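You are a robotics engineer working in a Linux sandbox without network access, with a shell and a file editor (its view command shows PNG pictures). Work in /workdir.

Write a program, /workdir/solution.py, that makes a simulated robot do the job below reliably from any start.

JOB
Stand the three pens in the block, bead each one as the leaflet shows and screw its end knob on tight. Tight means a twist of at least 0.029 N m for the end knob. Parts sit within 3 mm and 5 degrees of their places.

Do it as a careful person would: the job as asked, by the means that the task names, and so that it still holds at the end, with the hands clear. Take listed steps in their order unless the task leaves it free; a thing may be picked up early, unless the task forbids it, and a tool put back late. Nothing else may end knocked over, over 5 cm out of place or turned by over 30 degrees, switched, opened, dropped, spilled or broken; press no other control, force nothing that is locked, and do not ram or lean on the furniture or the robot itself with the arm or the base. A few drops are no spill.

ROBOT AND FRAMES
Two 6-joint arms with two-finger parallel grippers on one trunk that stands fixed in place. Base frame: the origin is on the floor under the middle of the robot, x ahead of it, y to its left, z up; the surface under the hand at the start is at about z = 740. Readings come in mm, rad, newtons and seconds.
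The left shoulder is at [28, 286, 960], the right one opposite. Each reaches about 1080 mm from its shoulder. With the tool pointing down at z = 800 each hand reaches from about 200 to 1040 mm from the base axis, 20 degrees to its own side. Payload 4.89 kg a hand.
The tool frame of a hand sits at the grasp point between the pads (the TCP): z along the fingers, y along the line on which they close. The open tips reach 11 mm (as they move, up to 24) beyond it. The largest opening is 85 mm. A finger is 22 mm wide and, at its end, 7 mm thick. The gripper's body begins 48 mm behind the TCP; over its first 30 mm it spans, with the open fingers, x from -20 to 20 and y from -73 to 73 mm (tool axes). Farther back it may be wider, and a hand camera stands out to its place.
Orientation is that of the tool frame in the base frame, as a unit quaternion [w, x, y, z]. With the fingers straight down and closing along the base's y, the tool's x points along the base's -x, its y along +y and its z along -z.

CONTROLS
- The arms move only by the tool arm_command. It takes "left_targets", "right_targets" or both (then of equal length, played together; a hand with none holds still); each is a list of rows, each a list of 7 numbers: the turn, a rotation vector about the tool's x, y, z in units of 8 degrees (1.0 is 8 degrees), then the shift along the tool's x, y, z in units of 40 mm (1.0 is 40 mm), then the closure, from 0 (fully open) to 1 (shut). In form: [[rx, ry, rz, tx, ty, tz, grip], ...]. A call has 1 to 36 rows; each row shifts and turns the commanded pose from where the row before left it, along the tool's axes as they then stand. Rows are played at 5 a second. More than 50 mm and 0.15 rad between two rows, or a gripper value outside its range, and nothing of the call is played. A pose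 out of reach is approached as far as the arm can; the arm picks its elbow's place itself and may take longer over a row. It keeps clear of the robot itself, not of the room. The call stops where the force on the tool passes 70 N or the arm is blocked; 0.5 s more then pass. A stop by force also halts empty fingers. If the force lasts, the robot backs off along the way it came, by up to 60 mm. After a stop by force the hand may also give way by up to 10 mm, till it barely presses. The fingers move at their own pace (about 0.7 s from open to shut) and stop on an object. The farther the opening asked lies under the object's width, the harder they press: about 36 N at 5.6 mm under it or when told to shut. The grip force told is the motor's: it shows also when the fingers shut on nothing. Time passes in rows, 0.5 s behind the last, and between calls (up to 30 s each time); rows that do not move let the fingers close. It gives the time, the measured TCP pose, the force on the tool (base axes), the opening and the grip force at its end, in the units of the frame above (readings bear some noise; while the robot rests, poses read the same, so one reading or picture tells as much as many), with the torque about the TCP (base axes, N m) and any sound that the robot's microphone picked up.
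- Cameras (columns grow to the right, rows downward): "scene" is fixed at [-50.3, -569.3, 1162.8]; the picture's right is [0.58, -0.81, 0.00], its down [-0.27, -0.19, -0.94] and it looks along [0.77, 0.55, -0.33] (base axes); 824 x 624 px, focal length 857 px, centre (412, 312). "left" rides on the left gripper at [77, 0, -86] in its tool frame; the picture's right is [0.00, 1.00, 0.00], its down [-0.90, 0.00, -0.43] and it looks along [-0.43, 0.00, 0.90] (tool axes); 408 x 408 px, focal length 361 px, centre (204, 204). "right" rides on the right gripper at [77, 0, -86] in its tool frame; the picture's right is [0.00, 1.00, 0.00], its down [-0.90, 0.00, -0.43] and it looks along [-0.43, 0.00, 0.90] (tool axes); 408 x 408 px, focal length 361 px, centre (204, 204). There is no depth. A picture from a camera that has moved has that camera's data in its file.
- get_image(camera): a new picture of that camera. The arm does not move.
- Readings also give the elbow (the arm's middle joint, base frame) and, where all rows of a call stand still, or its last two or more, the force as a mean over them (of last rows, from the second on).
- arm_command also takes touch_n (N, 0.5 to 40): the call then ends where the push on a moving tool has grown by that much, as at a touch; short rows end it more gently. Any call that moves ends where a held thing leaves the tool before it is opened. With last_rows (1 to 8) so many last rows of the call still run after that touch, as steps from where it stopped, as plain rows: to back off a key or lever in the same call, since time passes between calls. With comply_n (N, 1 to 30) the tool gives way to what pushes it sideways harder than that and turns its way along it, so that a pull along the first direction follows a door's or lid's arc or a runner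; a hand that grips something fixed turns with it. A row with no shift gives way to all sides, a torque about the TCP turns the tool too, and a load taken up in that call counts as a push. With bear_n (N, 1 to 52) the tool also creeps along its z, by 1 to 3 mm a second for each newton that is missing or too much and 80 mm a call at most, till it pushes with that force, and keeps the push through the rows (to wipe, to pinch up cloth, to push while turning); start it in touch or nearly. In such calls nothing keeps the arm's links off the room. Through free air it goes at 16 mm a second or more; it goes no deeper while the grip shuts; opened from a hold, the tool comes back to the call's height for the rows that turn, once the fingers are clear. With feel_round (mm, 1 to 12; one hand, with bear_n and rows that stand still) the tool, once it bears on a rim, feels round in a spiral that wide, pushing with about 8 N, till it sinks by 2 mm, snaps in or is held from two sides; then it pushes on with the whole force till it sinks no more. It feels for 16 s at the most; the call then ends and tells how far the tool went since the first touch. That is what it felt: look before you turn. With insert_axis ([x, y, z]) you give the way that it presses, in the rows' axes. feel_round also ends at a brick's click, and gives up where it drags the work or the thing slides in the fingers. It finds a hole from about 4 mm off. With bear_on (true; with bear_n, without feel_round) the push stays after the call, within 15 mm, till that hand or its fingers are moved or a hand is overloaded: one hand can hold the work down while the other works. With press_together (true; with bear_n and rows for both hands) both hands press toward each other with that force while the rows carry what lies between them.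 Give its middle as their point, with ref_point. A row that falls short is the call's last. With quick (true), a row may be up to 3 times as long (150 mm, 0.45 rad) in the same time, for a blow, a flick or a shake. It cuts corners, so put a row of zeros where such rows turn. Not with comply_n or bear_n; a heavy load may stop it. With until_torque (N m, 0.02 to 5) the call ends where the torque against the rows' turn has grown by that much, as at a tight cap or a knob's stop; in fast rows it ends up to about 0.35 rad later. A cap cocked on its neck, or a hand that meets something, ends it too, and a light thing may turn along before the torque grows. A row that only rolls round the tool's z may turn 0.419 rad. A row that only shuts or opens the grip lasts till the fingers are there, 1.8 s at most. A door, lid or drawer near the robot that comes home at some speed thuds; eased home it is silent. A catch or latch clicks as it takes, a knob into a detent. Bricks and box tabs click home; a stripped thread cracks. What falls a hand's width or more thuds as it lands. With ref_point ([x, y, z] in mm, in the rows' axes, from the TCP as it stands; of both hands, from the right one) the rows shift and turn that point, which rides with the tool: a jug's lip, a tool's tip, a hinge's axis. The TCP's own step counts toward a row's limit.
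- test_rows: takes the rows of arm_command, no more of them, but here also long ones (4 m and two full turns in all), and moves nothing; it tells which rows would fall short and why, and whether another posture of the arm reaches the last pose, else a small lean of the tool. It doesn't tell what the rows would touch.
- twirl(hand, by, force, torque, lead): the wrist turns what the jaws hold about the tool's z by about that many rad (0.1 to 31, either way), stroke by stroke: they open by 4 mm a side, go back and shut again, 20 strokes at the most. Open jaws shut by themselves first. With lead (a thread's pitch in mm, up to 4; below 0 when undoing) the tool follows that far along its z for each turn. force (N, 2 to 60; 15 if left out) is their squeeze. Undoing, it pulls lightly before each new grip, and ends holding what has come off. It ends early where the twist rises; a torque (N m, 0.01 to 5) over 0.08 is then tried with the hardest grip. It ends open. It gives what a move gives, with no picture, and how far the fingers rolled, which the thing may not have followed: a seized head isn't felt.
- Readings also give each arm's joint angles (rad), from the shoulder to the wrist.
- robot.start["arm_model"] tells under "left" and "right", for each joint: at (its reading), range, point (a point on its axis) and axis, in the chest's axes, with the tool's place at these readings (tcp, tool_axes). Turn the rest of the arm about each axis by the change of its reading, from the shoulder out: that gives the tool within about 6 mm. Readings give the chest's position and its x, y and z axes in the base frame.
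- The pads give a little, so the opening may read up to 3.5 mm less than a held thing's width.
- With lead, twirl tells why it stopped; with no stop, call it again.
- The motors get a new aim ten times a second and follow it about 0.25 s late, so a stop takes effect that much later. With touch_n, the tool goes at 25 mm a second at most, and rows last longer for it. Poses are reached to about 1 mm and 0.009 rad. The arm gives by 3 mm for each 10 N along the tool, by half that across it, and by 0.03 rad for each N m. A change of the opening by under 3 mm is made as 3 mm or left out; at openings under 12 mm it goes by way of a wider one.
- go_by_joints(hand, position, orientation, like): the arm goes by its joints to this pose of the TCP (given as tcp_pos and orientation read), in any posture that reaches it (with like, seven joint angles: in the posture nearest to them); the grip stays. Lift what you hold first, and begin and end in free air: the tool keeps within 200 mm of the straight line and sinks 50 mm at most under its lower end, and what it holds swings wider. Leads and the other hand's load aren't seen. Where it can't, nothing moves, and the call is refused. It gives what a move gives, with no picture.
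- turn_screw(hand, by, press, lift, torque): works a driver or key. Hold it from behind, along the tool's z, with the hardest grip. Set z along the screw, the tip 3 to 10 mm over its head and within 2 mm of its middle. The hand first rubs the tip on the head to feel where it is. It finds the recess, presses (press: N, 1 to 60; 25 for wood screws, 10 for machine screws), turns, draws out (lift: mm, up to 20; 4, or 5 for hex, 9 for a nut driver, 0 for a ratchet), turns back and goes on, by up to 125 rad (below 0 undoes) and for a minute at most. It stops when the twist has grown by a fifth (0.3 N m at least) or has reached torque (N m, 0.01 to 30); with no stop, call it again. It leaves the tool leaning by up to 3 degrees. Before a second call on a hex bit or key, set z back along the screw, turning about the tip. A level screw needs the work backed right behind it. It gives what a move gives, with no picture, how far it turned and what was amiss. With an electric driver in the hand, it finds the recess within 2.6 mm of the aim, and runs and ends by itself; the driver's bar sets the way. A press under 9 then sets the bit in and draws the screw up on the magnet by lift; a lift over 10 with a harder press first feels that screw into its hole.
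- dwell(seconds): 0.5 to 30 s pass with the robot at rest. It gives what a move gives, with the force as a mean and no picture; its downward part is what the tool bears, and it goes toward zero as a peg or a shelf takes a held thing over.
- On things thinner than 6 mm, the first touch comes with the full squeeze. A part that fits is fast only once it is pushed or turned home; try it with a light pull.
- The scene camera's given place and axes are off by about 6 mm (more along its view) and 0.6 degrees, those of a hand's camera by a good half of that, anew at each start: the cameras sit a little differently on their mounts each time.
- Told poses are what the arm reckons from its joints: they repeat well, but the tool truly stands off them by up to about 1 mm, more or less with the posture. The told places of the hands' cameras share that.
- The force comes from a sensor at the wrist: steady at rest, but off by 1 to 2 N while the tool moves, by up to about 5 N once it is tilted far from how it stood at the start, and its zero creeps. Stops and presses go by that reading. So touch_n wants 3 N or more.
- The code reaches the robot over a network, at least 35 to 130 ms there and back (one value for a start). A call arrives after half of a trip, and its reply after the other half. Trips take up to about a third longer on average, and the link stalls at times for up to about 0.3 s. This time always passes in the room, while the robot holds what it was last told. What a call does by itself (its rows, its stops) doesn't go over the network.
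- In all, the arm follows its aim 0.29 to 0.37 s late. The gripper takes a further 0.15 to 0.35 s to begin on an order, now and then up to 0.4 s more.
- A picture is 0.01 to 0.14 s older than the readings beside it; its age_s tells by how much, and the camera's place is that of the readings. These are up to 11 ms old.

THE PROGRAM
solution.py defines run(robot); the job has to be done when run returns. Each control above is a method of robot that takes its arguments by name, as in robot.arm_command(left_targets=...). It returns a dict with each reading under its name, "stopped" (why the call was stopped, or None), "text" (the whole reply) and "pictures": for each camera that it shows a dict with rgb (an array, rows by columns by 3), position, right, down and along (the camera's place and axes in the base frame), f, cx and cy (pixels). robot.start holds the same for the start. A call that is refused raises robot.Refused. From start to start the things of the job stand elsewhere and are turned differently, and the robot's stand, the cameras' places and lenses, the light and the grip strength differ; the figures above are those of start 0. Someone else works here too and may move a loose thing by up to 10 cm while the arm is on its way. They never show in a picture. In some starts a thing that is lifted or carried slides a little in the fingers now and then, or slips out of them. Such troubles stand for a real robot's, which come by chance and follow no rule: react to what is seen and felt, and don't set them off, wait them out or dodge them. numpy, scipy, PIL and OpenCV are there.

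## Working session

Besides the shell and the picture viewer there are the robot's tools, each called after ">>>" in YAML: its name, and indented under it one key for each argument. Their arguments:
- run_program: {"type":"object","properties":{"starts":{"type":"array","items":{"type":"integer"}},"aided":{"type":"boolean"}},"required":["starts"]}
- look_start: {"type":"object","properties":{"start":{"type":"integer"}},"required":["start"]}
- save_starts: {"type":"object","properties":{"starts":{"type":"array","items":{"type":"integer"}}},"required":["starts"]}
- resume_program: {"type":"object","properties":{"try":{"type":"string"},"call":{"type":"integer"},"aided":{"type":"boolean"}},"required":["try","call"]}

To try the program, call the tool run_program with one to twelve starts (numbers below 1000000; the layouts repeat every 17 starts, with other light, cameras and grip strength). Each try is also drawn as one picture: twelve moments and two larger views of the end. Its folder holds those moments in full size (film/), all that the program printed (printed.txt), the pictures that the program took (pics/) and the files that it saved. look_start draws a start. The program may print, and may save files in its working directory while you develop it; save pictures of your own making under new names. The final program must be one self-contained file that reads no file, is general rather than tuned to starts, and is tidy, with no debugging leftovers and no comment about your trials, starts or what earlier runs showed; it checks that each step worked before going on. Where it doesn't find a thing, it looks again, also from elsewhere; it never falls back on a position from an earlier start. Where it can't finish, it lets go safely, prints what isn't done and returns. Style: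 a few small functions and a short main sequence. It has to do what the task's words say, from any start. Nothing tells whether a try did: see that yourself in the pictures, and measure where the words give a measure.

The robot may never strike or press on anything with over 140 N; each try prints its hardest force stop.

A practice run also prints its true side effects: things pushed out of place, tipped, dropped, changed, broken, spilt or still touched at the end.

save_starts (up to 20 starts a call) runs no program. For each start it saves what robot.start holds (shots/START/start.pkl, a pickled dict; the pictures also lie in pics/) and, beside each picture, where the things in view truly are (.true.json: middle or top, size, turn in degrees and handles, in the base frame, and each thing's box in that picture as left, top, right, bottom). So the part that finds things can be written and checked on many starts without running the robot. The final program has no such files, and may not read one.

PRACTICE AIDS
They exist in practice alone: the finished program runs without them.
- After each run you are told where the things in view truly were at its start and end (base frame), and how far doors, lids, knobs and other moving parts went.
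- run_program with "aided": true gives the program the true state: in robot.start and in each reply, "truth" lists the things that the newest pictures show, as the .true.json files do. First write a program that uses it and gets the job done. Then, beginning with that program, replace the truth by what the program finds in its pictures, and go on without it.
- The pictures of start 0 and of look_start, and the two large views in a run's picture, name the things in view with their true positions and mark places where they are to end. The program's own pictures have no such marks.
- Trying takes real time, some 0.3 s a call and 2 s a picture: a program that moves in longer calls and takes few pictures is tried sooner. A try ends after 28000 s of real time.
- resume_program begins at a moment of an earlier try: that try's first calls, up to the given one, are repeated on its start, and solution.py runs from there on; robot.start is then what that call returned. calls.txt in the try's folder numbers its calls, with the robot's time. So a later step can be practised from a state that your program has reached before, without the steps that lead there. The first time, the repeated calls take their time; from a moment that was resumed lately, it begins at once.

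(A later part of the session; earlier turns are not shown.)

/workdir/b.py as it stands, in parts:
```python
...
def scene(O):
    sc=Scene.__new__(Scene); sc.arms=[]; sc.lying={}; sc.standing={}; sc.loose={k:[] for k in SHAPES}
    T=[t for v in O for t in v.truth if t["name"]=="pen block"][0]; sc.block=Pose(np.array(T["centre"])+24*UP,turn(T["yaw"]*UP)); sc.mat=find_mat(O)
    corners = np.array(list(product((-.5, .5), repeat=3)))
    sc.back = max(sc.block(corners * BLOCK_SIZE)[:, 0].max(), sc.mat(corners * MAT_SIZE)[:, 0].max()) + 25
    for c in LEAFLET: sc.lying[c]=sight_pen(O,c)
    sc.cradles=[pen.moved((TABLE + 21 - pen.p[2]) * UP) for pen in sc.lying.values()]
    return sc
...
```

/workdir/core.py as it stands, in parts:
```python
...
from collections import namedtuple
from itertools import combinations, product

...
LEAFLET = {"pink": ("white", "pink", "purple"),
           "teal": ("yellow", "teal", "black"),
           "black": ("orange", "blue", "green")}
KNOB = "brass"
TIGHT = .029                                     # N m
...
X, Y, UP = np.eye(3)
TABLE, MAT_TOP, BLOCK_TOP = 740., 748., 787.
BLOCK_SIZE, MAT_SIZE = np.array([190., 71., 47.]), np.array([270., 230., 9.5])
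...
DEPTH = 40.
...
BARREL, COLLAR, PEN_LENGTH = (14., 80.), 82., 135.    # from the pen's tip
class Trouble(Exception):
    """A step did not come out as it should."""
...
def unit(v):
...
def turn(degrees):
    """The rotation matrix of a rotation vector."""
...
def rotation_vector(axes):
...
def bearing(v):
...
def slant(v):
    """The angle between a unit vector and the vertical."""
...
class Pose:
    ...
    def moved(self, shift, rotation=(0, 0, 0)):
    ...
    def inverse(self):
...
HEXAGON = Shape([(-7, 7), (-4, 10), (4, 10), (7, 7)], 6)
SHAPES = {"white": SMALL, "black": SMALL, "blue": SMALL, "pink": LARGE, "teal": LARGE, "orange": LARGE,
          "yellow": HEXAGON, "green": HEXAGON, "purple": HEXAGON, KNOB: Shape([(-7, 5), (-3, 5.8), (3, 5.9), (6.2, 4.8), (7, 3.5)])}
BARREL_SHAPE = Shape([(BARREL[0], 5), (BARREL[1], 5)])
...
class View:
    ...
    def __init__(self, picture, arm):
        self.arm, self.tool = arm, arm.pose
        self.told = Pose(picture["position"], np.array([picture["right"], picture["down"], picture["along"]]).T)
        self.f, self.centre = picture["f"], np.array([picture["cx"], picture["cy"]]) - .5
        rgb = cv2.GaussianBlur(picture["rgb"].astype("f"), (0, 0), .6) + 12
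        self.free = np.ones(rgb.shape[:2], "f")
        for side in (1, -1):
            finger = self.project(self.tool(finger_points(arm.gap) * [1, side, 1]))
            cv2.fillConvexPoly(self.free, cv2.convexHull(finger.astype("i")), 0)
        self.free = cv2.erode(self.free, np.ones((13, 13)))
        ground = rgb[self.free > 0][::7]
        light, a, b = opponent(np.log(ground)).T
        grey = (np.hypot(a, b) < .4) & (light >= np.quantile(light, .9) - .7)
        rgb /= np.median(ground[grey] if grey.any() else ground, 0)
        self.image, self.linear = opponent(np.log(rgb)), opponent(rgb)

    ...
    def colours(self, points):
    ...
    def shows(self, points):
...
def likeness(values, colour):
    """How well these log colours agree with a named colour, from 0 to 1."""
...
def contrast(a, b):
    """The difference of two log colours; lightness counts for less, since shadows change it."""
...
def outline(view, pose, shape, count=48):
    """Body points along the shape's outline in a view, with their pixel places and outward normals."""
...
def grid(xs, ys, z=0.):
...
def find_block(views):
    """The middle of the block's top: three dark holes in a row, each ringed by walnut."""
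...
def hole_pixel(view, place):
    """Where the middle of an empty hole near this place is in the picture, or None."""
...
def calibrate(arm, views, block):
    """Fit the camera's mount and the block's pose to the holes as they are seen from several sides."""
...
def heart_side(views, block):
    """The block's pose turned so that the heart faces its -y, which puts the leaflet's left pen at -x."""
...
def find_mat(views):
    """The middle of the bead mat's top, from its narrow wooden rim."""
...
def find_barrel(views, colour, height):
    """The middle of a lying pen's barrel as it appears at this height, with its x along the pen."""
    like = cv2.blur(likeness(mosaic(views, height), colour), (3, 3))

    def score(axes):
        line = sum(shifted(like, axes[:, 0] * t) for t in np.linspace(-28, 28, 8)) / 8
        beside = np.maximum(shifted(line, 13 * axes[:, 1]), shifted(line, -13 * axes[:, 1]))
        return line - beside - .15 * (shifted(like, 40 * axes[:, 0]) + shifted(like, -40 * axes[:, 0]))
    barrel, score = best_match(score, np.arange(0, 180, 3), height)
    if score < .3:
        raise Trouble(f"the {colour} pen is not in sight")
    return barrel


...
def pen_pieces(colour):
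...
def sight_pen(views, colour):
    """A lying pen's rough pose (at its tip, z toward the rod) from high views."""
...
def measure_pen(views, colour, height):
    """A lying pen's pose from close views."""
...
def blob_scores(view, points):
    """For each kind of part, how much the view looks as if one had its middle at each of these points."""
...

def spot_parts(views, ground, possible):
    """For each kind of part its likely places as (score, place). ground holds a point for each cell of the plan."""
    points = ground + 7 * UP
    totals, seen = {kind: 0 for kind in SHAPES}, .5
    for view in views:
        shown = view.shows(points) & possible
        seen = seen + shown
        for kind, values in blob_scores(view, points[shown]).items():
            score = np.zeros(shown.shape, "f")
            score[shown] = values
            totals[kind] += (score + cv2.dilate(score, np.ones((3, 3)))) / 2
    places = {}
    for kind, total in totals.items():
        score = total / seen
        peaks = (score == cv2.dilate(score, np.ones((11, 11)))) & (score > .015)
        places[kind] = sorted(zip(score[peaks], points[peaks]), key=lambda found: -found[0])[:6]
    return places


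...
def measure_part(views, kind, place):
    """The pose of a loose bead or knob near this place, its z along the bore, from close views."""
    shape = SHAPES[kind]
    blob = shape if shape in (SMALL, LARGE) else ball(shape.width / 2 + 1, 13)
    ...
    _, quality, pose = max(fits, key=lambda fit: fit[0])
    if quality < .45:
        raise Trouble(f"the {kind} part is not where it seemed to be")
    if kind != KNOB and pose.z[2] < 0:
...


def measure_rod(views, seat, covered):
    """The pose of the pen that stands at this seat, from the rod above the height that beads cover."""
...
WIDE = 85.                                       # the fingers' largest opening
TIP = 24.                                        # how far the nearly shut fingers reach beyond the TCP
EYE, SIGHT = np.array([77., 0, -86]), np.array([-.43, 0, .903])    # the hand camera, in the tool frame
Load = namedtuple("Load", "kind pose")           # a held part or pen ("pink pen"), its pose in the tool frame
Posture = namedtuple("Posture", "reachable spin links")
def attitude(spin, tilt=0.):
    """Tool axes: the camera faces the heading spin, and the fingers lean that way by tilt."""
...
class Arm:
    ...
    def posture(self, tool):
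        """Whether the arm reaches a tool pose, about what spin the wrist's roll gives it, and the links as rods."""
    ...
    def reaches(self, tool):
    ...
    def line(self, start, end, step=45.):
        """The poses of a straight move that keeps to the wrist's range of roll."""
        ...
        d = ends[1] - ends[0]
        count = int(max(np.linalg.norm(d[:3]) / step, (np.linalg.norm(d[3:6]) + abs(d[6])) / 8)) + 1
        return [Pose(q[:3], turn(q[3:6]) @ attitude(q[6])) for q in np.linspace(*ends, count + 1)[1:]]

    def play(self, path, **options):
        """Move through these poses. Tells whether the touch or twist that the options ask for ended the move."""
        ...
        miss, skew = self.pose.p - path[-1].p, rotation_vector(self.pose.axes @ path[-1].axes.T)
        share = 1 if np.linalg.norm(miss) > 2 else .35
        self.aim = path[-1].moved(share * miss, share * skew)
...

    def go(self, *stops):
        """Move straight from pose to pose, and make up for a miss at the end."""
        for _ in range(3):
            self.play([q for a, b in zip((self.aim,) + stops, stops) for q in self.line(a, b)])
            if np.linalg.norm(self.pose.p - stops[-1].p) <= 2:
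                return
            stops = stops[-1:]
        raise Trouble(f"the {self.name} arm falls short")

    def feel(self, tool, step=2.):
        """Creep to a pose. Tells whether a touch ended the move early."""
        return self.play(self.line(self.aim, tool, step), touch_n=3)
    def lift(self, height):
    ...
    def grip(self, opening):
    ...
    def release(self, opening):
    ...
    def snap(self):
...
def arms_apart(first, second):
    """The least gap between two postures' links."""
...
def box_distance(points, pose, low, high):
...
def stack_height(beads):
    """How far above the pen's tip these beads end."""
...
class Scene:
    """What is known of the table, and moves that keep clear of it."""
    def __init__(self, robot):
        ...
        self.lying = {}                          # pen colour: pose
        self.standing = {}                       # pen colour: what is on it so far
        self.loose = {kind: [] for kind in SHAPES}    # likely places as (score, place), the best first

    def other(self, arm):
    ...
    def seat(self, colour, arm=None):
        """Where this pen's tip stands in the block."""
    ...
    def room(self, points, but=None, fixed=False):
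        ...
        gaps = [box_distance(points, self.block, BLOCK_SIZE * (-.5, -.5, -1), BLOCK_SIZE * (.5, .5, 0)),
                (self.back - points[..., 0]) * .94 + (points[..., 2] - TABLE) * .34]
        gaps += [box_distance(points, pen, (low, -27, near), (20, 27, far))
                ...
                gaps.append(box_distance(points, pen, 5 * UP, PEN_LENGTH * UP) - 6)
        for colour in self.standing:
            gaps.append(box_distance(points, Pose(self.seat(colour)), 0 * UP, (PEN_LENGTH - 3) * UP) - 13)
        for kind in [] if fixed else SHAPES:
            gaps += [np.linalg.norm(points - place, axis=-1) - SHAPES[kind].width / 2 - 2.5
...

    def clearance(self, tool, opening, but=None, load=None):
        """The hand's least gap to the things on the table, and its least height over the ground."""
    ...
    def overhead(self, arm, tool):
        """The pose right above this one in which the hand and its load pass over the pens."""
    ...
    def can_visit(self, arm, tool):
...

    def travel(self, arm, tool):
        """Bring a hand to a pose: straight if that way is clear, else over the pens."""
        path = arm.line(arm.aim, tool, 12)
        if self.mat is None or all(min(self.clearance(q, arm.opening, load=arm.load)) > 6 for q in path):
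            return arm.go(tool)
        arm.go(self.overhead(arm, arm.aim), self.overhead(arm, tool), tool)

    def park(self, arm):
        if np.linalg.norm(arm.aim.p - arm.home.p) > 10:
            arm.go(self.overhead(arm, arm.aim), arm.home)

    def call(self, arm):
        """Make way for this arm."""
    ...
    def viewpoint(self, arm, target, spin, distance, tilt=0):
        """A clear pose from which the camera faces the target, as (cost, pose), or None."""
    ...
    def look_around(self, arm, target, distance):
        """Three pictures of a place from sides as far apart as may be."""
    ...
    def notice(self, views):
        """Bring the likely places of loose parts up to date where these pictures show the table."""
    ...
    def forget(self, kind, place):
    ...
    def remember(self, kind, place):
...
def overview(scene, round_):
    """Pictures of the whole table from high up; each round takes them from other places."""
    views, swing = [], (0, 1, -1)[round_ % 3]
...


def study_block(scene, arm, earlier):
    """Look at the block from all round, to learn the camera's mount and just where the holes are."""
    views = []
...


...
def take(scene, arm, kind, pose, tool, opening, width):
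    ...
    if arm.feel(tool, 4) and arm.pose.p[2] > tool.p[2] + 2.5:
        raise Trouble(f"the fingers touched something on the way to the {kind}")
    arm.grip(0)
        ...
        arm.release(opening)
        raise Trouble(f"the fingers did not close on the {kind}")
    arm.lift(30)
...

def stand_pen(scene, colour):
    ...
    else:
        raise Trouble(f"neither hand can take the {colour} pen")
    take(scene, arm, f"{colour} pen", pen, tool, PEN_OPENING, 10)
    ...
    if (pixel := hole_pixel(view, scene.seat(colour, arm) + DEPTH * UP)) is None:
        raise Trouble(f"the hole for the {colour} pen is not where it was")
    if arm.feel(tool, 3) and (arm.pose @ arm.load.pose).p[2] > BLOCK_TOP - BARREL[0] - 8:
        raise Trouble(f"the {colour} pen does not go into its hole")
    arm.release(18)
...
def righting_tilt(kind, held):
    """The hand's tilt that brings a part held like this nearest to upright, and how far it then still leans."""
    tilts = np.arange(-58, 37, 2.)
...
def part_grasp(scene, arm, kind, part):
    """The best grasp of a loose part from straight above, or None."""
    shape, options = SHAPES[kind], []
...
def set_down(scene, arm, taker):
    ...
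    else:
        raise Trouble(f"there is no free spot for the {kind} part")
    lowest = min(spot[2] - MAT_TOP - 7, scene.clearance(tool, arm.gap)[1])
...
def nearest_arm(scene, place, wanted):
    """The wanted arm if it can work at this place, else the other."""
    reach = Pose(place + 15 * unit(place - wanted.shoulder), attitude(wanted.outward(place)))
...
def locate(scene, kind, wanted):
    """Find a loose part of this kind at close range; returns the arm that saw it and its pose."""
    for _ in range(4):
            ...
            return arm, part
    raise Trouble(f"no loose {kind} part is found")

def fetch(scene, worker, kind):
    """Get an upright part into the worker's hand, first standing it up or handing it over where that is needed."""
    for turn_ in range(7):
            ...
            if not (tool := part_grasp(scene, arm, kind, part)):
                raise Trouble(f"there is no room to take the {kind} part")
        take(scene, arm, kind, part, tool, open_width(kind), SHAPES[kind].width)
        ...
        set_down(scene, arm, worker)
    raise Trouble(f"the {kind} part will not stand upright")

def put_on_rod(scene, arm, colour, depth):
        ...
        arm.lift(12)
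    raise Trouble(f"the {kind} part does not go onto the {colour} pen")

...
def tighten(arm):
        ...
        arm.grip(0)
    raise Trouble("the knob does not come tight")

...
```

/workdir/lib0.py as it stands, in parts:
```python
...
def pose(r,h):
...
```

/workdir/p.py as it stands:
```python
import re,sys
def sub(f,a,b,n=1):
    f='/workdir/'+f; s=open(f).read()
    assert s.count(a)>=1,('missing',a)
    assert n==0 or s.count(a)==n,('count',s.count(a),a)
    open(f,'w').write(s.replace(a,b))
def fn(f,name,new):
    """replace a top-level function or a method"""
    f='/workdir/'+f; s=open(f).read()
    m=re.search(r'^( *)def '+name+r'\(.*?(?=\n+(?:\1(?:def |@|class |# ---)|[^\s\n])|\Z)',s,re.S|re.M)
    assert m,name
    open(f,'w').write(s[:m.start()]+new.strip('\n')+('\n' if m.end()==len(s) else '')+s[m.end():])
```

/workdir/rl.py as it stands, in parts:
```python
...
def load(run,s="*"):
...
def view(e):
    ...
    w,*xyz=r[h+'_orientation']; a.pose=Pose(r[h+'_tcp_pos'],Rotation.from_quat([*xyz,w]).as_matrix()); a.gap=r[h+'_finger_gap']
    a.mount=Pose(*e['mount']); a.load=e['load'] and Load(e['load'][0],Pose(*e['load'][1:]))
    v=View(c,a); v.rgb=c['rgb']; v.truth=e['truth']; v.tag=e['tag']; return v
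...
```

View /workdir/v/a.png

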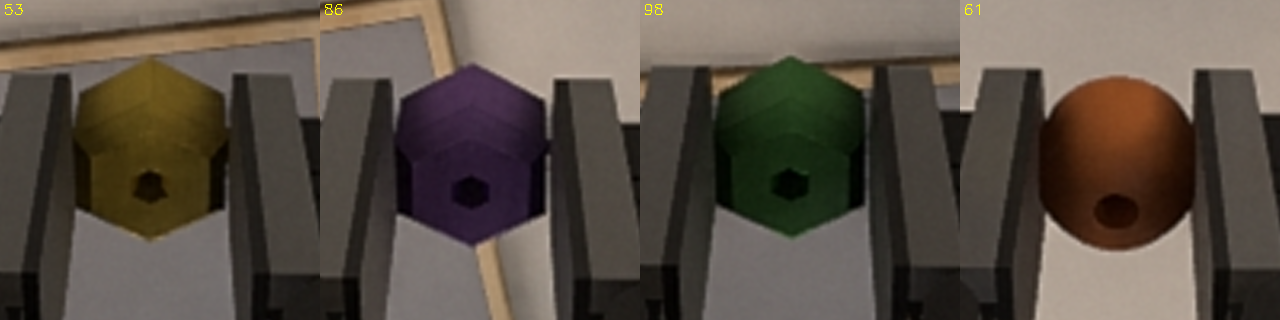

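```bash
cd /workdir && cat > e.py <<'EOF'
from p import *
# --- views
sub('src/b_view.py','''        self.arm, self.tool = arm, arm.pose
''','''        self.arm, self.tool = arm, arm.pose
''')
sub('src/c_find.py','''        shown = view.shows(points) & possible
''','''        shown = (cv2.erode(view.shows(points).astype("B"), np.ones((9, 9))) > 0) & possible
''')
sub('src/c_find.py','''    if quality < .45:
        raise Trouble(f"the {kind} part is not where''','''    if quality < .4 or presence(views, kind, pose.p) < .02:
        raise Trouble(f"the {kind} part is not where''')
sub('src/c_find.py','''def spot_parts(''','''def presence(views, kind, place):
    """How much the view that doubts it most looks as if a part of this kind were at this place."""
    return min(blob_scores(view, place[None])[kind][0] for view in views)


def spot_parts(''')
open('/workdir/src/c_find.py','a').write('''

def slippage(view, shape, pose):
    """How far a held part's outline is from where it was taken, and how clear that outline is."""
    shifts, scores = np.arange(-9, 9.1, .2), []
    for shift in shifts:
        _, pixels, normals = outline(view, pose.moved(shift * view.tool.x), shape)
        steps = contrast(view.read(pixels - 1.5 * normals), view.read(pixels + 1.5 * normals))
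        scores.append(np.sum(np.minimum(steps, .4) * (view.read(pixels, view.free) > .99)))
    return shifts[np.argmax(scores)], max(scores)
''')
# --- arms
fn('src/d_arm.py','go','''
    def go(self, *stops):
        """Move straight from pose to pose, come to rest, and make up for a miss at the end."""
        for _ in range(3):
            path = [q for a, b in zip((self.aim,) + stops, stops) for q in self.line(a, b)]
            self.play(path + 2 * path[-1:])
            if np.linalg.norm(self.pose.p - stops[-1].p) <= 1.5:
                return
            stops = stops[-1:]
        raise Trouble(f"the {self.name} arm falls short")
''')
sub('src/d_arm.py','share = 1 if np.linalg.norm(miss) > 2 else .35','share = 1 if np.linalg.norm(miss) > 1.5 else .35')
fn('src/d_arm.py','feel','''
    def feel(self, tool, step, force=3):
        """Creep to a pose. Tells whether a touch ended the move early."""
        return self.play(self.line(self.aim, tool, step), touch_n=force)
''')
fn('src/d_arm.py','travel','''
    def travel(self, arm, tool):
        """Bring a hand to a pose, rising on the way no more than it has to."""
        for share in np.linspace(0, 1, 6):
            ends = [(end, self.overhead(arm, end)) for end in (arm.aim, tool)]
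            height = np.interp(share, (0, 1), (min(arm.aim.p[2], tool.p[2]), min(top.p[2] for _, top in ends)))
            first, last = (end.moved(max(0, height - end.p[2]) * UP) for end, _ in ends)
            if self.mat is None or all(min(self.clearance(q, arm.opening, load=arm.load)) > 6 and arm.reaches(q)
                                       for q in arm.line(first, last, 12)):
                break
        arm.go(first, last, tool)
''')
sub('src/d_arm.py','''        for share in np.linspace(0, 1, 6):
            ends = [(end, self.overhead(arm, end)) for end in (arm.aim, tool)]
            height = np.interp(share, (0, 1), (min(arm.aim.p[2], tool.p[2]), min(top.p[2] for _, top in ends)))
            first, last = (end.moved(max(0, height - end.p[2]) * UP) for end, _ in ends)
''','''        ends = (arm.aim, tool)
        for height in np.linspace(min(end.p[2] for end in ends), max(self.overhead(arm, end).p[2] for end in ends), 6):
            first, last = (end.moved(max(0, height - end.p[2]) * UP) for end in ends)
''')
sub('src/d_arm.py','''        count = int(max(np.linalg.norm(d[:3]) / step, (np.linalg.norm(d[3:6]) + abs(d[6])) / 8)) + 1
''','''        count = int(max(np.linalg.norm(d[:3]) / step, (np.linalg.norm(d[3:6]) + abs(d[6])) / 8)) + 1
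''')
sub('src/d_arm.py','''        self.standing = {}                       # pen colour: what is on it so far
''','''        self.filled = set()                      # the colours of the pens that were put into their holes
        self.standing = {}                       # pen colour: the parts seen on it so far
        self.knobs = {}                          # pen colour: where its knob was seen
''')
sub('src/d_arm.py','''        for colour in self.standing:
            gaps.append(box_distance(points, Pose(self.seat(colour)), 0 * UP, (PEN_LENGTH - 3) * UP) - 13)
''','''        for colour in self.filled:
            gaps.append(box_distance(points, Pose(self.seat(colour)), 0 * UP, (PEN_LENGTH - 3) * UP) - 13)
''')
sub('src/d_arm.py','''                (self.back - points[..., 0]) * .94''','''                box_distance(points, self.mat, -MAT_SIZE / 2, MAT_SIZE / 2) + 99 * (points[..., 2] > MAT_TOP - 1),
                (self.back - points[..., 0]) * .94''')
sub('src/d_arm.py','''Load = namedtuple("Load", "kind pose")           # a held part or pen ("pink pen"), its pose in the tool frame''',
'''Load = namedtuple("Load", "kind pose origin")    # a held part or pen ("pink pen"), its pose in the hand, where it lay''')
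sub('rl.py',"Pose(*e['load'][1:]))","Pose(*e['load'][1:]),None)")
sub('b.py',"sc.standing={};","sc.standing={}; sc.filled=set();")
EOF
python e.py; cat > src/e_job.py <<'EOF'


# ---------------------------------------------------------------- getting one's bearings

def overview(scene, round_):
    """Pictures of the whole table from high up; each round takes them from other places."""
    views, swing = [], (0, 1, -1)[round_ % 3]
    for arm, columns in zip(scene.arms, ((290, 50), (-300, -90))):
        scene.call(arm).release(WIDE)
        for y, (x, tilt) in zip(np.repeat(columns, 2), ((520, -20), (750, -5), (750, -5), (520, -20))):
            axes = attitude(30 * swing, tilt)
            scene.travel(arm, Pose((x, y + 50 * swing, TABLE + 5) - axes @ (EYE + 400 * SIGHT), axes))
            views.append(arm.snap())
    return views


def study_block(scene, arm, earlier):
    """Look at the block from all round, to learn the camera's mount and just where the holes are."""
    views = []
    outward = scene.call(arm).outward(scene.block.p)
    first = outward - 150 + (bearing(scene.block.y) - outward + 150) % 45
    for k, spin in enumerate(np.arange(first, outward + 150, 45)):
        if found := scene.viewpoint(arm, scene.block.p, spin, 215, tilt=(12, -12)[k % 2]):
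            scene.travel(arm, found[1])
            views.append(arm.snap())
    own = views + [view for view in earlier if view.arm is arm]
    arm.block = calibrate(arm, own, calibrate(arm, own, scene.block))
    return views


def survey(scene, round_):
    """Find the block, the mat, the pens that still lie and the loose parts."""
    views = overview(scene, round_)
    if not scene.filled:
        scene.block, scene.mat = find_block(views), find_mat(views)
        corners = np.array(list(product((-.5, .5), repeat=3)))
        scene.back = np.vstack([scene.block(corners * BLOCK_SIZE), scene.mat(corners * MAT_SIZE)])[:, 0].max() + 25
        close = [view for arm in scene.arms[::-1] for view in study_block(scene, arm, views)]
        for arm in scene.arms:
            scene.block = arm.block = heart_side(views + close, arm.block)
    scene.mat = find_mat(views)
    scene.lying = {colour: sight_pen(views, colour) for colour in LEAFLET if colour not in scene.standing}
    scene.cradles = scene.cradles or [pen.moved((TABLE + 21 - pen.p[2]) * UP) for pen in scene.lying.values()]
    scene.notice(views)


# ---------------------------------------------------------------- taking and putting down

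def open_width(kind):
    return SHAPES[kind].width + 12 if kind in SHAPES else 28.


def take(scene, arm, kind, pose, tool):
    """Close the fingers on the part or pen at this pose with the given grasp."""
    scene.travel(arm, tool.moved(30 * UP))
    arm.grip(open_width(kind))
    view = arm.snap()
    if kind in SHAPES:
        there, width = presence([view], kind, pose.p) > .015, SHAPES[kind].width
    else:
        barrel = pose(np.outer(np.linspace(20, 70, 11), UP))
        there, width = np.median(likeness(view.colours(barrel), kind.split()[0])) > .15, BARREL_SHAPE.width
    if not there:
        raise Trouble(f"the {kind} has moved")
    if arm.feel(tool, 4) and arm.pose.p[2] > tool.p[2] + 2.5:
        raise Trouble(f"the fingers touched something on the way to the {kind}")
    arm.grip(0)
    if not width - 2.5 < arm.gap < width + 4:
        arm.release(open_width(kind))
        raise Trouble(f"the fingers did not close on the {kind}")
    held = arm.pose.inverse() @ pose
    arm.load = Load(kind, Pose(held.p * (1, 0, 1) if kind in SHAPES else held.p, held.axes), pose)


def check_grip(arm, view):
    """Make sure that the load still sits in the fingers as it was taken; follow a pen that has slid."""
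    kind, held, _ = arm.load
    if kind in SHAPES:
        if abs(slippage(view, SHAPES[kind], view.tool @ held)[0]) > 1.3:
            raise Trouble(f"the {kind} part has slid in the fingers")
        return
    pen, quality = fit_outline([view], view.tool @ held, pen_pieces(kind.split()[0]), (3, .3, 3, .3, 3, 0),
                               (20, 12, 7, 4, 3, 2, 2), view.tool.axes)
    if quality < .2:
        raise Trouble(f"the {kind} is not seen in the fingers")
    arm.load = arm.load._replace(pose=view.tool.inverse() @ pen)


def righting_tilt(kind, held):
    """The hand's tilt that brings a part held like this nearest to upright, and how far it then still leans."""
    tilts = np.arange(-58, 37, 2.)
    upward = -np.sin(np.radians(tilts)) * held.z[0] - np.cos(np.radians(tilts)) * held.z[2]
    upward = upward if kind == KNOB else abs(upward)
    return tilts[upward.argmax()], np.degrees(np.arccos(min(1, upward.max())))


def resting_place(scene, arm, taker):
    """A tool pose that rests the held part on the mat within the taker's reach, as upright as the hand can turn it."""
    kind, held, _ = arm.load
    spots = scene.mat(grid(*(np.linspace(-1, 1, 11) * (size / 2 - 28) for size in MAT_SIZE[:2]), 8).reshape(-1, 3))
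    spots = [spot for spot in spots[np.argsort(-scene.room(spots))]
             if scene.can_visit(taker, Pose(spot + 25 * unit(spot - taker.shoulder), attitude(0)))][:30]
    for share, spot, spin in product((1, .8, .5, 0), spots, (0, 45, -45, 90, -90, 135, -135)):
        axes = attitude(arm.outward(spot) + spin, share * righting_tilt(kind, held)[0])
        tool = Pose(spot - axes @ held.p, axes)
        if scene.can_visit(arm, tool) and scene.clearance(tool, open_width(kind))[0] > 2:
            return tool.moved(-min(1, scene.clearance(tool, arm.gap)[1]) * UP)
    raise Trouble(f"there is no free spot for the {kind} part")


def set_down(scene, arm, taker):
    """Put a held part on the mat, or a held pen back where it lay."""
    kind, held, origin = arm.load
    tool = resting_place(scene, arm, taker) if kind in SHAPES else origin @ held.inverse()
    scene.travel(arm, tool.moved(25 * UP))
    arm.go(tool.moved(10 * UP))
    arm.feel(tool.moved(-6 * UP), 1.2)
    arm.lift(1)
    arm.release(open_width(kind))
    arm.lift(30)
    if kind in SHAPES:
        scene.remember(kind, tool(held.p))


def withdraw(scene):
    """Put down what is held, let go and park both hands, the one that came from above first."""
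    for arm in sorted(scene.arms, key=lambda arm: slant(-arm.aim.z)):
        if arm.load and arm.gap > 6:
            arm.go(scene.overhead(arm, arm.aim))
            set_down(scene, scene.call(arm), arm)
        arm.release(max(arm.opening, min(WIDE, arm.gap + 14)))
        if slant(-arm.aim.z) > 45 and arm.reaches(back := arm.aim.moved(-70 * arm.aim.z)):
            arm.go(back)
        scene.park(arm)


# ---------------------------------------------------------------- pens

PEN_GRASP = 54.                                  # from the tip


def pen_placement(scene, arm, colour, held):
    """The best tool pose in which a pen held like this stands in its hole, or None."""
    options = []
    for short, spin in product((4, 10, 16), range(0, 360, 15)):
        tool = Pose(scene.seat(colour, arm) + short * UP, turn(spin * UP)) @ held.inverse()
        if scene.can_visit(arm, tool) and min(scene.clearance(tool, open_width("pen"))) > 2:
            options.append((short + abs(arm.posture(tool).spin - arm.outward(tool.p)) / 20, tool))
    return min(options, key=lambda option: option[0], default=(0, None))[1]


def pen_grasp(scene, arm, colour, pen):
    """A grasp of the lying pen, slanted toward its tip, from which the hand can also stand it up, or None."""
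    for tilt, flip in product((30, 20, 40), (0, 180)):
        axes = turn((slant(pen.z) - 90) * pen.y) @ attitude(bearing(pen.z), -tilt) @ turn(flip * UP)
        tool = Pose(pen(PEN_GRASP * UP) - 17 * axes[:, 2], axes)
        shortfall = max(0, 1 - scene.clearance(tool, open_width("pen"))[1])
        tool = tool.moved(shortfall * UP)
        if (shortfall < 8.5 and scene.can_visit(arm, tool) and scene.clearance(tool, open_width("pen"), pen.p)[0] > 0
                and pen_placement(scene, arm, colour, tool.inverse() @ pen)):
            return tool


def fetch_pen(scene, colour):
    """Lift a lying pen with a hand that can stand it up; returns that arm."""
    scene.filled.discard(colour)
    for arm in sorted(scene.arms, key=lambda arm: np.linalg.norm(scene.lying[colour].p - arm.shoulder)):
        middle = scene.lying[colour](np.mean(BARREL) * UP)
        scene.call(arm).release(WIDE)
        pen = scene.lying[colour] = measure_pen(scene.look_around(arm, middle, 220), colour, middle[2])
        if tool := pen_grasp(scene, arm, colour, pen):
            take(scene, arm, f"{colour} pen", pen, tool)
            del scene.lying[colour]
            arm.lift(30)
            return arm
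    raise Trouble(f"neither hand can take the {colour} pen")


def stand_pen(scene, colour):
    arm = fetch_pen(scene, colour)
    for _ in range(4):
        taken = arm.load.pose
        if not (tool := pen_placement(scene, arm, colour, taken)):
            break
        scene.travel(arm, tool.moved((DEPTH + 12) * UP))
        view = arm.snap()
        check_grip(arm, view)
        if np.linalg.norm(arm.load.pose.p - taken.p) > 2:
            continue
        if hole_pixel(view, scene.seat(colour, arm) + DEPTH * UP) is None:
            raise Trouble(f"the hole for the {colour} pen is not where it was")
        if not arm.feel(tool, 3, force=8) or (arm.pose @ arm.load.pose).p[2] < BLOCK_TOP - BARREL[0] - 8:
            scene.filled.add(colour)
            arm.release(18)
            arm.grip(open_width("pen"))
            return arm.go(scene.overhead(arm, arm.aim))
        arm.go(tool.moved((DEPTH + 12) * UP))
    raise Trouble(f"the {colour} pen does not go into its hole")


def look_at_pen(scene, arm, colour):
    """Pictures of a standing pen's top from three sides."""
    return scene.look_around(scene.call(arm), scene.seat(colour, arm) + PEN_LENGTH * UP, 146)


def check_pen(scene, colour):
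    if colour not in scene.filled:
        raise Trouble(f"the {colour} pen is not in the block")
    arm = min(scene.arms, key=lambda arm: np.linalg.norm(arm.aim.p - scene.seat(colour)))
    arm = nearest_arm(scene, scene.seat(colour) + PEN_LENGTH * UP, arm)
    measure_rod(look_at_pen(scene, arm, colour), scene.seat(colour, arm), COLLAR)
    scene.standing[colour] = []


# ---------------------------------------------------------------- beads and knobs

def nearest_arm(scene, place, wanted):
    """The wanted arm if it can work at this place, else the other."""
    reach = Pose(place + 15 * unit(place - wanted.shoulder), attitude(wanted.outward(place)))
    return wanted if scene.can_visit(wanted, reach) else scene.other(wanted)


def worker_for(scene, colour):
    return nearest_arm(scene, scene.seat(colour) + PEN_LENGTH * UP, scene.arms[1])


def part_grasp(scene, arm, kind, part):
    """The best grasp of a loose part from straight above, or None."""
    shape, options = SHAPES[kind], []
    upright = slant(part.z) < 25
    bottom = part(shape.points)[:, 2].min()
    first = bearing(part.x) if upright else bearing(part.z)
    for spin, offset in product(np.arange(0, 360, 15), (0, 3, -3, 6, -6)):
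        axes = attitude(first + spin)
        tool = Pose(part.p + offset * axes[:, 0] + (bottom + TIP + 1.5 - part.p[2]) * UP, axes)
        if not scene.can_visit(arm, tool):
            continue
        room, height = scene.clearance(tool, open_width(kind), but=part.p)
        if room < 0 or height < -1.5:
            continue
        tool = tool.moved(max(0, 1.2 - height) * UP)
        cost = max(0, 8 - room) + max(0, 1.2 - height) + abs(arm.posture(tool).spin - arm.outward(tool.p) - 100) / 200
        if upright:
            cost += 1.5 * abs(offset) + 4 * (shape is HEXAGON and spin % 60 != 30)
        else:
            tilt, leaning_still = righting_tilt(kind, tool.inverse() @ part)
            cost += leaning_still + 2 * abs(offset + 6 * np.sign(tilt))
        options.append((cost, tool))
    return min(options, key=lambda option: option[0], default=(0, None))[1]


def locate(scene, kind, wanted):
    """Find a loose part of this kind at close range; returns the arm that saw it and its pose."""
    for _ in range(4):
        if not scene.loose[kind]:
            break
        place = scene.loose[kind][0][1]
        arm = scene.call(nearest_arm(scene, place, wanted))
        arm.release(WIDE)
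        views = scene.look_around(arm, place, 170)
        scene.notice(views)
        near = [p for _, p in scene.loose[kind] if np.linalg.norm(p - place) < 25]
        if near:
            try:
                part = measure_part(views, kind, near[0])
                scene.remember(kind, part.p)
                return arm, part
            except Trouble:
                scene.forget(kind, near[0])
    raise Trouble(f"no loose {kind} part is found")


def fetch_part(scene, worker, kind):
    """Get an upright part into the worker's hand, first standing it up or handing it over where that is needed."""
    for round_ in range(7):
        arm, part = locate(scene, kind, worker)
        if not (tool := part_grasp(scene, arm, kind, part)):
            arm = scene.call(scene.other(arm))
            if not (tool := part_grasp(scene, arm, kind, part)):
                raise Trouble(f"there is no room to take the {kind} part")
        take(scene, arm, kind, part, tool)
        scene.forget(kind, part.p)
        arm.lift(30)
        if arm is worker and slant(part.z) < 6 + round_ and abs(arm.load.pose.p[0]) < 2:
            return
        set_down(scene, arm, worker)
    raise Trouble(f"the {kind} part will not stand upright")


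def thread_part(scene, colour, kind):
    """Lower a bead or knob over the pen's rod, and let go of it there."""
    arm, depth = worker_for(scene, colour), 5 if kind == KNOB else 16
    fetch_part(scene, arm, kind)
    for nudge in ((0, 0, 0), (0, 0, 0), (1, 0, 0), (-1, 0, 0), (0, 1, 0), (0, -1, 0), (2, 0, 0), (-2, 0, 0)):
        views = look_at_pen(scene, arm, colour)
        check_grip(arm, views[-1])
        pen = measure_rod(views, scene.seat(colour, arm), stack_height(scene.standing[colour]))
        mouth = arm.load.pose.p + SHAPES[kind].height / 2 * UP + np.array(nudge) * (.7 if kind == KNOB else 1.4)
        axes = attitude(arm.outward(pen.p) + 140)
        start, end = (Pose(pen((PEN_LENGTH + d) * UP) - axes @ mouth, axes) for d in (4, -depth))
        arm.go(start.moved(6 * UP))
        arm.go(start)
        arm.feel(end, 1.5)
        if arm.pose.p[2] < end.p[2] + depth / 2:
            arm.release(open_width(kind))
            return arm.go(scene.overhead(arm, arm.aim))
        arm.lift(12)
    raise Trouble(f"the {kind} part does not go onto the {colour} pen")


def part_on_pen(scene, arm, colour, kind):
    """Where this part is seen on top of the pen's other beads."""
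    below = [part for part in scene.standing[colour] if part != kind]
    place = scene.seat(colour, arm) + (stack_height(below) + SHAPES[kind].height / 2) * UP
    part = measure_part(look_at_pen(scene, arm, colour), kind, place)
    if (abs(part.p - place) > (6, 6, 4)).any():
        raise Trouble(f"the {kind} part does not sit on the {colour} pen")
    return part


def check_part(scene, colour, kind):
    part_on_pen(scene, worker_for(scene, colour), colour, kind)
    scene.standing[colour].append(kind)


# ---------------------------------------------------------------- screwing

def barrel_hold(scene, colour):
    """The arm that turns this pen's knob, and the roomiest pose in which the other holds the barrel."""
    options = []
    for worker in scene.arms:
        helper, top = scene.other(worker), scene.seat(colour) + (PEN_LENGTH + 20) * UP
        poses = [Pose(top, attitude(worker.outward(top) + spin)) for spin in range(-140, 141, 40)]
        if not all(scene.can_visit(worker, pose) for pose in poses):
            continue
        postures = [worker.posture(pose) for pose in poses + worker.line(worker.home, poses[-1].moved(50 * UP))]
        for side, skew in product((90, -90), (0, 8, -8, 16, -16)):
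            axes = attitude(bearing(scene.block.x) + side + skew, 56)
            tool = Pose(scene.seat(colour, helper) + 59 * UP - 17 * axes[:, 2], axes)
            if scene.can_visit(helper, tool) and scene.can_visit(helper, tool.moved(-70 * tool.z)):
                apart = min(arms_apart(helper.posture(tool), posture) for posture in postures)
                if apart > 0:
                    options.append((min(apart, 25) - abs(skew) / 3 + 5 * (worker is worker_for(scene, colour)), worker, tool))
    if not options:
        raise Trouble(f"no hand can hold the {colour} pen while the other turns")
    return max(options, key=lambda option: option[0])[1:]


def turn_tight(arm):
    """Turn the held knob stroke by stroke until it bears well over the twist asked. Ends with open fingers."""
    start = arm.aim

    def turned():
        return arm.posture(start).spin - arm.posture(arm.aim).spin
    for _ in range(18):
        free = arm.twist
        if arm.play([start.moved(0, -angle * UP) for angle in range(20, 261, 20)], until_torque=2 * TIGHT):
            for angle in np.arange(turned() + 6, min(turned() + 50, 290), 6):
                if free - arm.twist > 2.8 * TIGHT:
                    break
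                arm.play([start.moved(0, -angle * UP)])
        strained = arm.twist
        arm.release(22)
        arm.aim = arm.pose
        if arm.twist - strained > 2 * TIGHT:
            return
        arm.play([start.moved(0, -angle * UP) for angle in np.linspace(turned(), 0, int(turned() / 20) + 2)[1:]])
        arm.grip(0)
        if arm.gap < 9:
            raise Trouble("the knob is no longer in the fingers")
    raise Trouble("the knob does not come tight")


def screw_knob(scene, colour):
    worker, hold = barrel_hold(scene, colour)
    knob = part_on_pen(scene, worker, colour, KNOB)
    helper = scene.call(scene.other(worker))
    helper.grip(30)
    scene.travel(helper, hold.moved(-70 * hold.z))
    if helper.feel(hold, 5, force=6):
        raise Trouble(f"the fingers touched something on the way to the {colour} pen")
    tool = Pose(knob.p + 19.5 * UP, attitude(worker.outward(knob.p) + 140))
    take(scene, worker, KNOB, knob, tool)
    worker.load = None
    worker.go(worker.aim.moved((scene.seat(colour, worker) - knob.p) * (1, 1, 0)))
    helper.grip(0)
    if abs(helper.gap - BARREL_SHAPE.width) > 2.5:
        raise Trouble(f"the fingers did not close on the {colour} pen")
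    turn_tight(worker)
    scene.tight.add(colour)
    withdraw(scene)


def check_knob(scene, colour):
    if colour not in scene.tight:
        raise Trouble(f"the {colour} pen's knob is not tight")
    part_on_pen(scene, worker_for(scene, colour), colour, KNOB)


# ---------------------------------------------------------------- the job

def achieve(scene, step, check, *what):
    """Do a step and check it. After a mishap, clear the hands, look at everything anew and try again."""
    for round_ in range(6):
        try:
            if round_:
                withdraw(scene)
                with suppress(Trouble):
                    check(scene, *what)
                    return True
            if round_ or not scene.cradles:
                survey(scene, round_)
            step(scene, *what)
            check(scene, *what)
            return True
        except Exception as mishap:
            print(f"Mishap: {mishap}")
    return False


def steps():
    """The job in the leaflet's order, as (words, step, check, pen colour, ...)."""
    for colour in LEAFLET:
        yield f"stand the {colour} pen in the block", stand_pen, check_pen, colour
    for layer, (colour, beads) in product(range(3), LEAFLET.items()):
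        yield f"thread the {beads[layer]} bead on the {colour} pen", thread_part, check_part, colour, beads[layer]
    for colour in LEAFLET:
        yield f"put a knob on the {colour} pen", thread_part, check_part, colour, KNOB
        yield f"screw the {colour} pen's knob tight", screw_knob, check_knob, colour


def run(robot):
    scene, given_up = Scene(robot), set()
    for words, step, check, colour, *part in steps():
        if colour in given_up or not achieve(scene, step, check, colour, *part):
            given_up.add(colour)
            print(f"Not done: {words}.")
    with suppress(Trouble):
        withdraw(scene)
EOF
sed -i 's/^from itertools import/from contextlib import suppress\nfrom itertools import/' src/a_base.py
sed -i 's/        self.knobs = {}                          # pen colour: where its knob was seen/        self.tight = set()                       # the colours of the pens whose knobs were felt to be tight/' src/d_arm.py
cat > dev.py <<'EOF'
# ---- development hooks
import pickle, functools, traceback, time, builtins, sys
_S=dict(n=0,truth={},log=[],clock=0,scene=None,calls=0,mis=0)
_F=open('log.txt','w')
def print(*a,**k):
    builtins.print(*a,file=_F,flush=True)
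    s=' '.join(map(str,a))
    if s.startswith(('Mishap','Not done','end:')):
        _S['mis']+=1
        if _S['mis']<7 or s.startswith('end'): builtins.print(f"[{_S['calls']}]",s[:110])
        if s.startswith('Mishap') and not isinstance(sys.exc_info()[1],Trouble): traceback.print_exc(limit=-4,file=_F)
        if s.startswith('Not done'): raise SystemError
def _fmt(x):
    if isinstance(x,Pose): return f"P({np.round(x.p,1).tolist()} sl{slant(x.z):.1f} b{bearing(x.z):.0f})"
    if isinstance(x,Arm): return x.name[0].upper()
    if isinstance(x,np.ndarray): return str(np.round(x,1).tolist()) if x.size<7 else '[..]'
    if isinstance(x,(tuple,list)): return '('+','.join(_fmt(y) for y in x[:4] if not isinstance(y,View))+')'
    if isinstance(x,(float,np.floating)): return f'{x:.3f}'
    if isinstance(x,(Scene,View)): return ''
    return str(x)
def _truth(p):
    T=_S['truth'].get('last')
    if not T: return ''
    t=min(T,key=lambda t:np.linalg.norm(np.array(t['centre'])-p))
    return f" true {t['name']} d{np.round(p-t['centre'],1).tolist()} T{t['tilt']}"
def _wrap(name,before=False):
    f=globals()[name]
    @functools.wraps(f)
    def g(*a,**k):
        if before: print(f"[{_S['calls']} t{_S['clock']:.0f} pic{_S['n']}] {name}",' '.join(map(_fmt,a)))
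        _S['qs']=[]
        try: r=f(*a,**k)
        except Trouble as e:
            if not before: print(f"  [{_S['calls']} pic{_S['n']}] !{name}: {e} q{max(_S['qs'][1:] or [0]):.2f}")
            raise
        if not before:
            x=_truth(r.p) if name=='measure_part' else _truth(r(67.5*UP)) if name in('measure_pen','measure_rod') else ''
            if name=='measure_rod': x=' top '+_fmt(r(135*UP))+x
            if name=='presence': x=' '+a[1]+str(len(a[0]))
            if name=='check_grip': x=' '+_fmt(a[0].load.pose)
            q=f" q{max(_S['qs'][name=='measure_part':]):.2f}" if _S['qs'] else ''
            print(f"  [pic{_S['n']}] {name} {_fmt(r)}{q}{x}")
        return r
    if name=='presence':
        def g(*a):
            r=f(*a); print(f"  [pic{_S['n']}] presence {a[1]} {len(a[0])} {r:.3f}"); return r
    globals()[name]=g
_fo=fit_outline
def fit_outline(*a,**k):
    r=_fo(*a,**k); _S.setdefault('qs',[]).append(r[1]); return r
for _n in('stand_pen','thread_part','screw_knob','set_down','survey','take','turn_tight','withdraw'): _wrap(_n,True)
for _n in('measure_part','measure_pen','measure_rod','find_block','find_mat','heart_side','sight_pen','presence','slippage','check_grip','barrel_hold'): _wrap(_n)
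class _Robot:
    def __init__(s,r): s.r=r; s.start=r.start; s.Refused=r.Refused; s.last=r.start
    def get_image(s,camera):
        r=s.r.get_image(camera=camera); _S['calls']+=1; _S['n']+=1
        if 'truth' in r: _S['truth']['last']=r['truth']
        c=dict(r['pictures'][camera]); c['png']=cv2.imencode('.png',c.pop('rgb'))[1].tobytes()
        arm=[a for a in _S['scene'].arms if a.name==camera][0]
        _S['log'].append(dict(cam=c,hand=camera,tag=_S['n'],truth=r.get('truth'),mount=(arm.mount.p,arm.mount.axes),load=arm.load and (arm.load.kind,arm.load.pose.p,arm.load.pose.axes),
            read={k:v for k,v in s.last.items() if k not in('pictures','truth','text')}))
        if arm.load and r.get('truth'):
            q=arm.pose@arm.load.pose; ispen=arm.load.kind not in SHAPES; m=q(67.5*UP) if ispen else q.p
            t=min(r['truth'],key=lambda t:np.linalg.norm(np.array(t['centre'])-m)); d=(t['centre']-m)@arm.pose.axes
            if np.linalg.norm(d)>2.8 or abs((t['tilt']-slant(q.z)+90)%180-90)>5.5: print(f"  [pic{_S['n']}] HELD {t['name']} off{np.round(d,1).tolist()} T{t['tilt']} exp{slant(q.z):.0f} gap{arm.gap}")
        return r
    def _call(s,name,**k):
        r=getattr(s.r,name)(**k); _S['calls']+=1; _S['clock']=r['clock']; s.last=r
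        h='left' if 'left_targets' in k else 'right'
        extra=[l[:130] for l in r['text'].split('\n') if l and not l.startswith(('left','right','clock','chest','stops so far'))]
        if extra or _S.get('loud'):
            print(f"    <{_S['calls']}> {h[0]} {r[h+'_tcp_pos']} F{r[h+'_ft_force']} Tz{r[h+'_ft_torque'][2]} g{r[h+'_finger_gap']} j{r[h+'_joint angles'][6]}",*extra)
        return r
    def arm_command(s,**k): return s._call('arm_command',**k)
_init=Scene.__init__
def _si(s,robot): _init(s,robot); _S['scene']=s
Scene.__init__=_si
_tg=turn_tight
def turn_tight(*a,**k):
    _S['loud']=1
    try: return _tg(*a,**k)
    finally: _S['loud']=0
_go=Arm.go
def _g(s,*stops):
    a0=s.aim
    try: return _go(s,*stops)
    except Trouble as e:
        print('   GO',s.name,'from',_fmt(a0),'to',_fmt(stops[-1]),'at',_fmt(s.pose),'rot',np.round(rotation_vector(s.pose.axes@stops[-1].axes.T),1),'J',s.robot.last[s.name+'_joint angles']); raise
Arm.go=_g
_run=run
def run(robot):
    t=time.process_time()
    try: _run(_Robot(robot))
    except Exception: traceback.print_exc(limit=-2,file=_F)
    pickle.dump(_S['log'],open('data.pkl','wb'))
    print('end: clock',_S['clock'],'calls',_S['calls'],'pics',_S['n'],'cpu %.0f'%(time.process_time()-t),'tight',len(_S['scene'].tight))
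EOF
python mk.py dev.py && python -c "import core" && grep -n "def travel" -A12 core.py
```

```text
751:    def travel(self, arm, tool):
752-        """Bring a hand to a pose, rising on the way no more than it has to."""
753-        ends = (arm.aim, tool)
754-        for height in np.linspace(min(end.p[2] for end in ends), max(self.overhead(arm, end).p[2] for end in ends), 6):
755-            first, last = (end.moved(max(0, height - end.p[2]) * UP) for end in ends)
756-            if self.mat is None or all(min(self.clearance(q, arm.opening, load=arm.load)) > 6 and arm.reaches(q)
757-                                       for q in arm.line(first, last, 12)):
758-                break
759-        arm.go(first, last, tool)
760-
761-    def park(self, arm):
762-        if np.linalg.norm(arm.aim.p - arm.home.p) > 10:
763-            arm.go(self.overhead(arm, arm.aim), arm.home)
```

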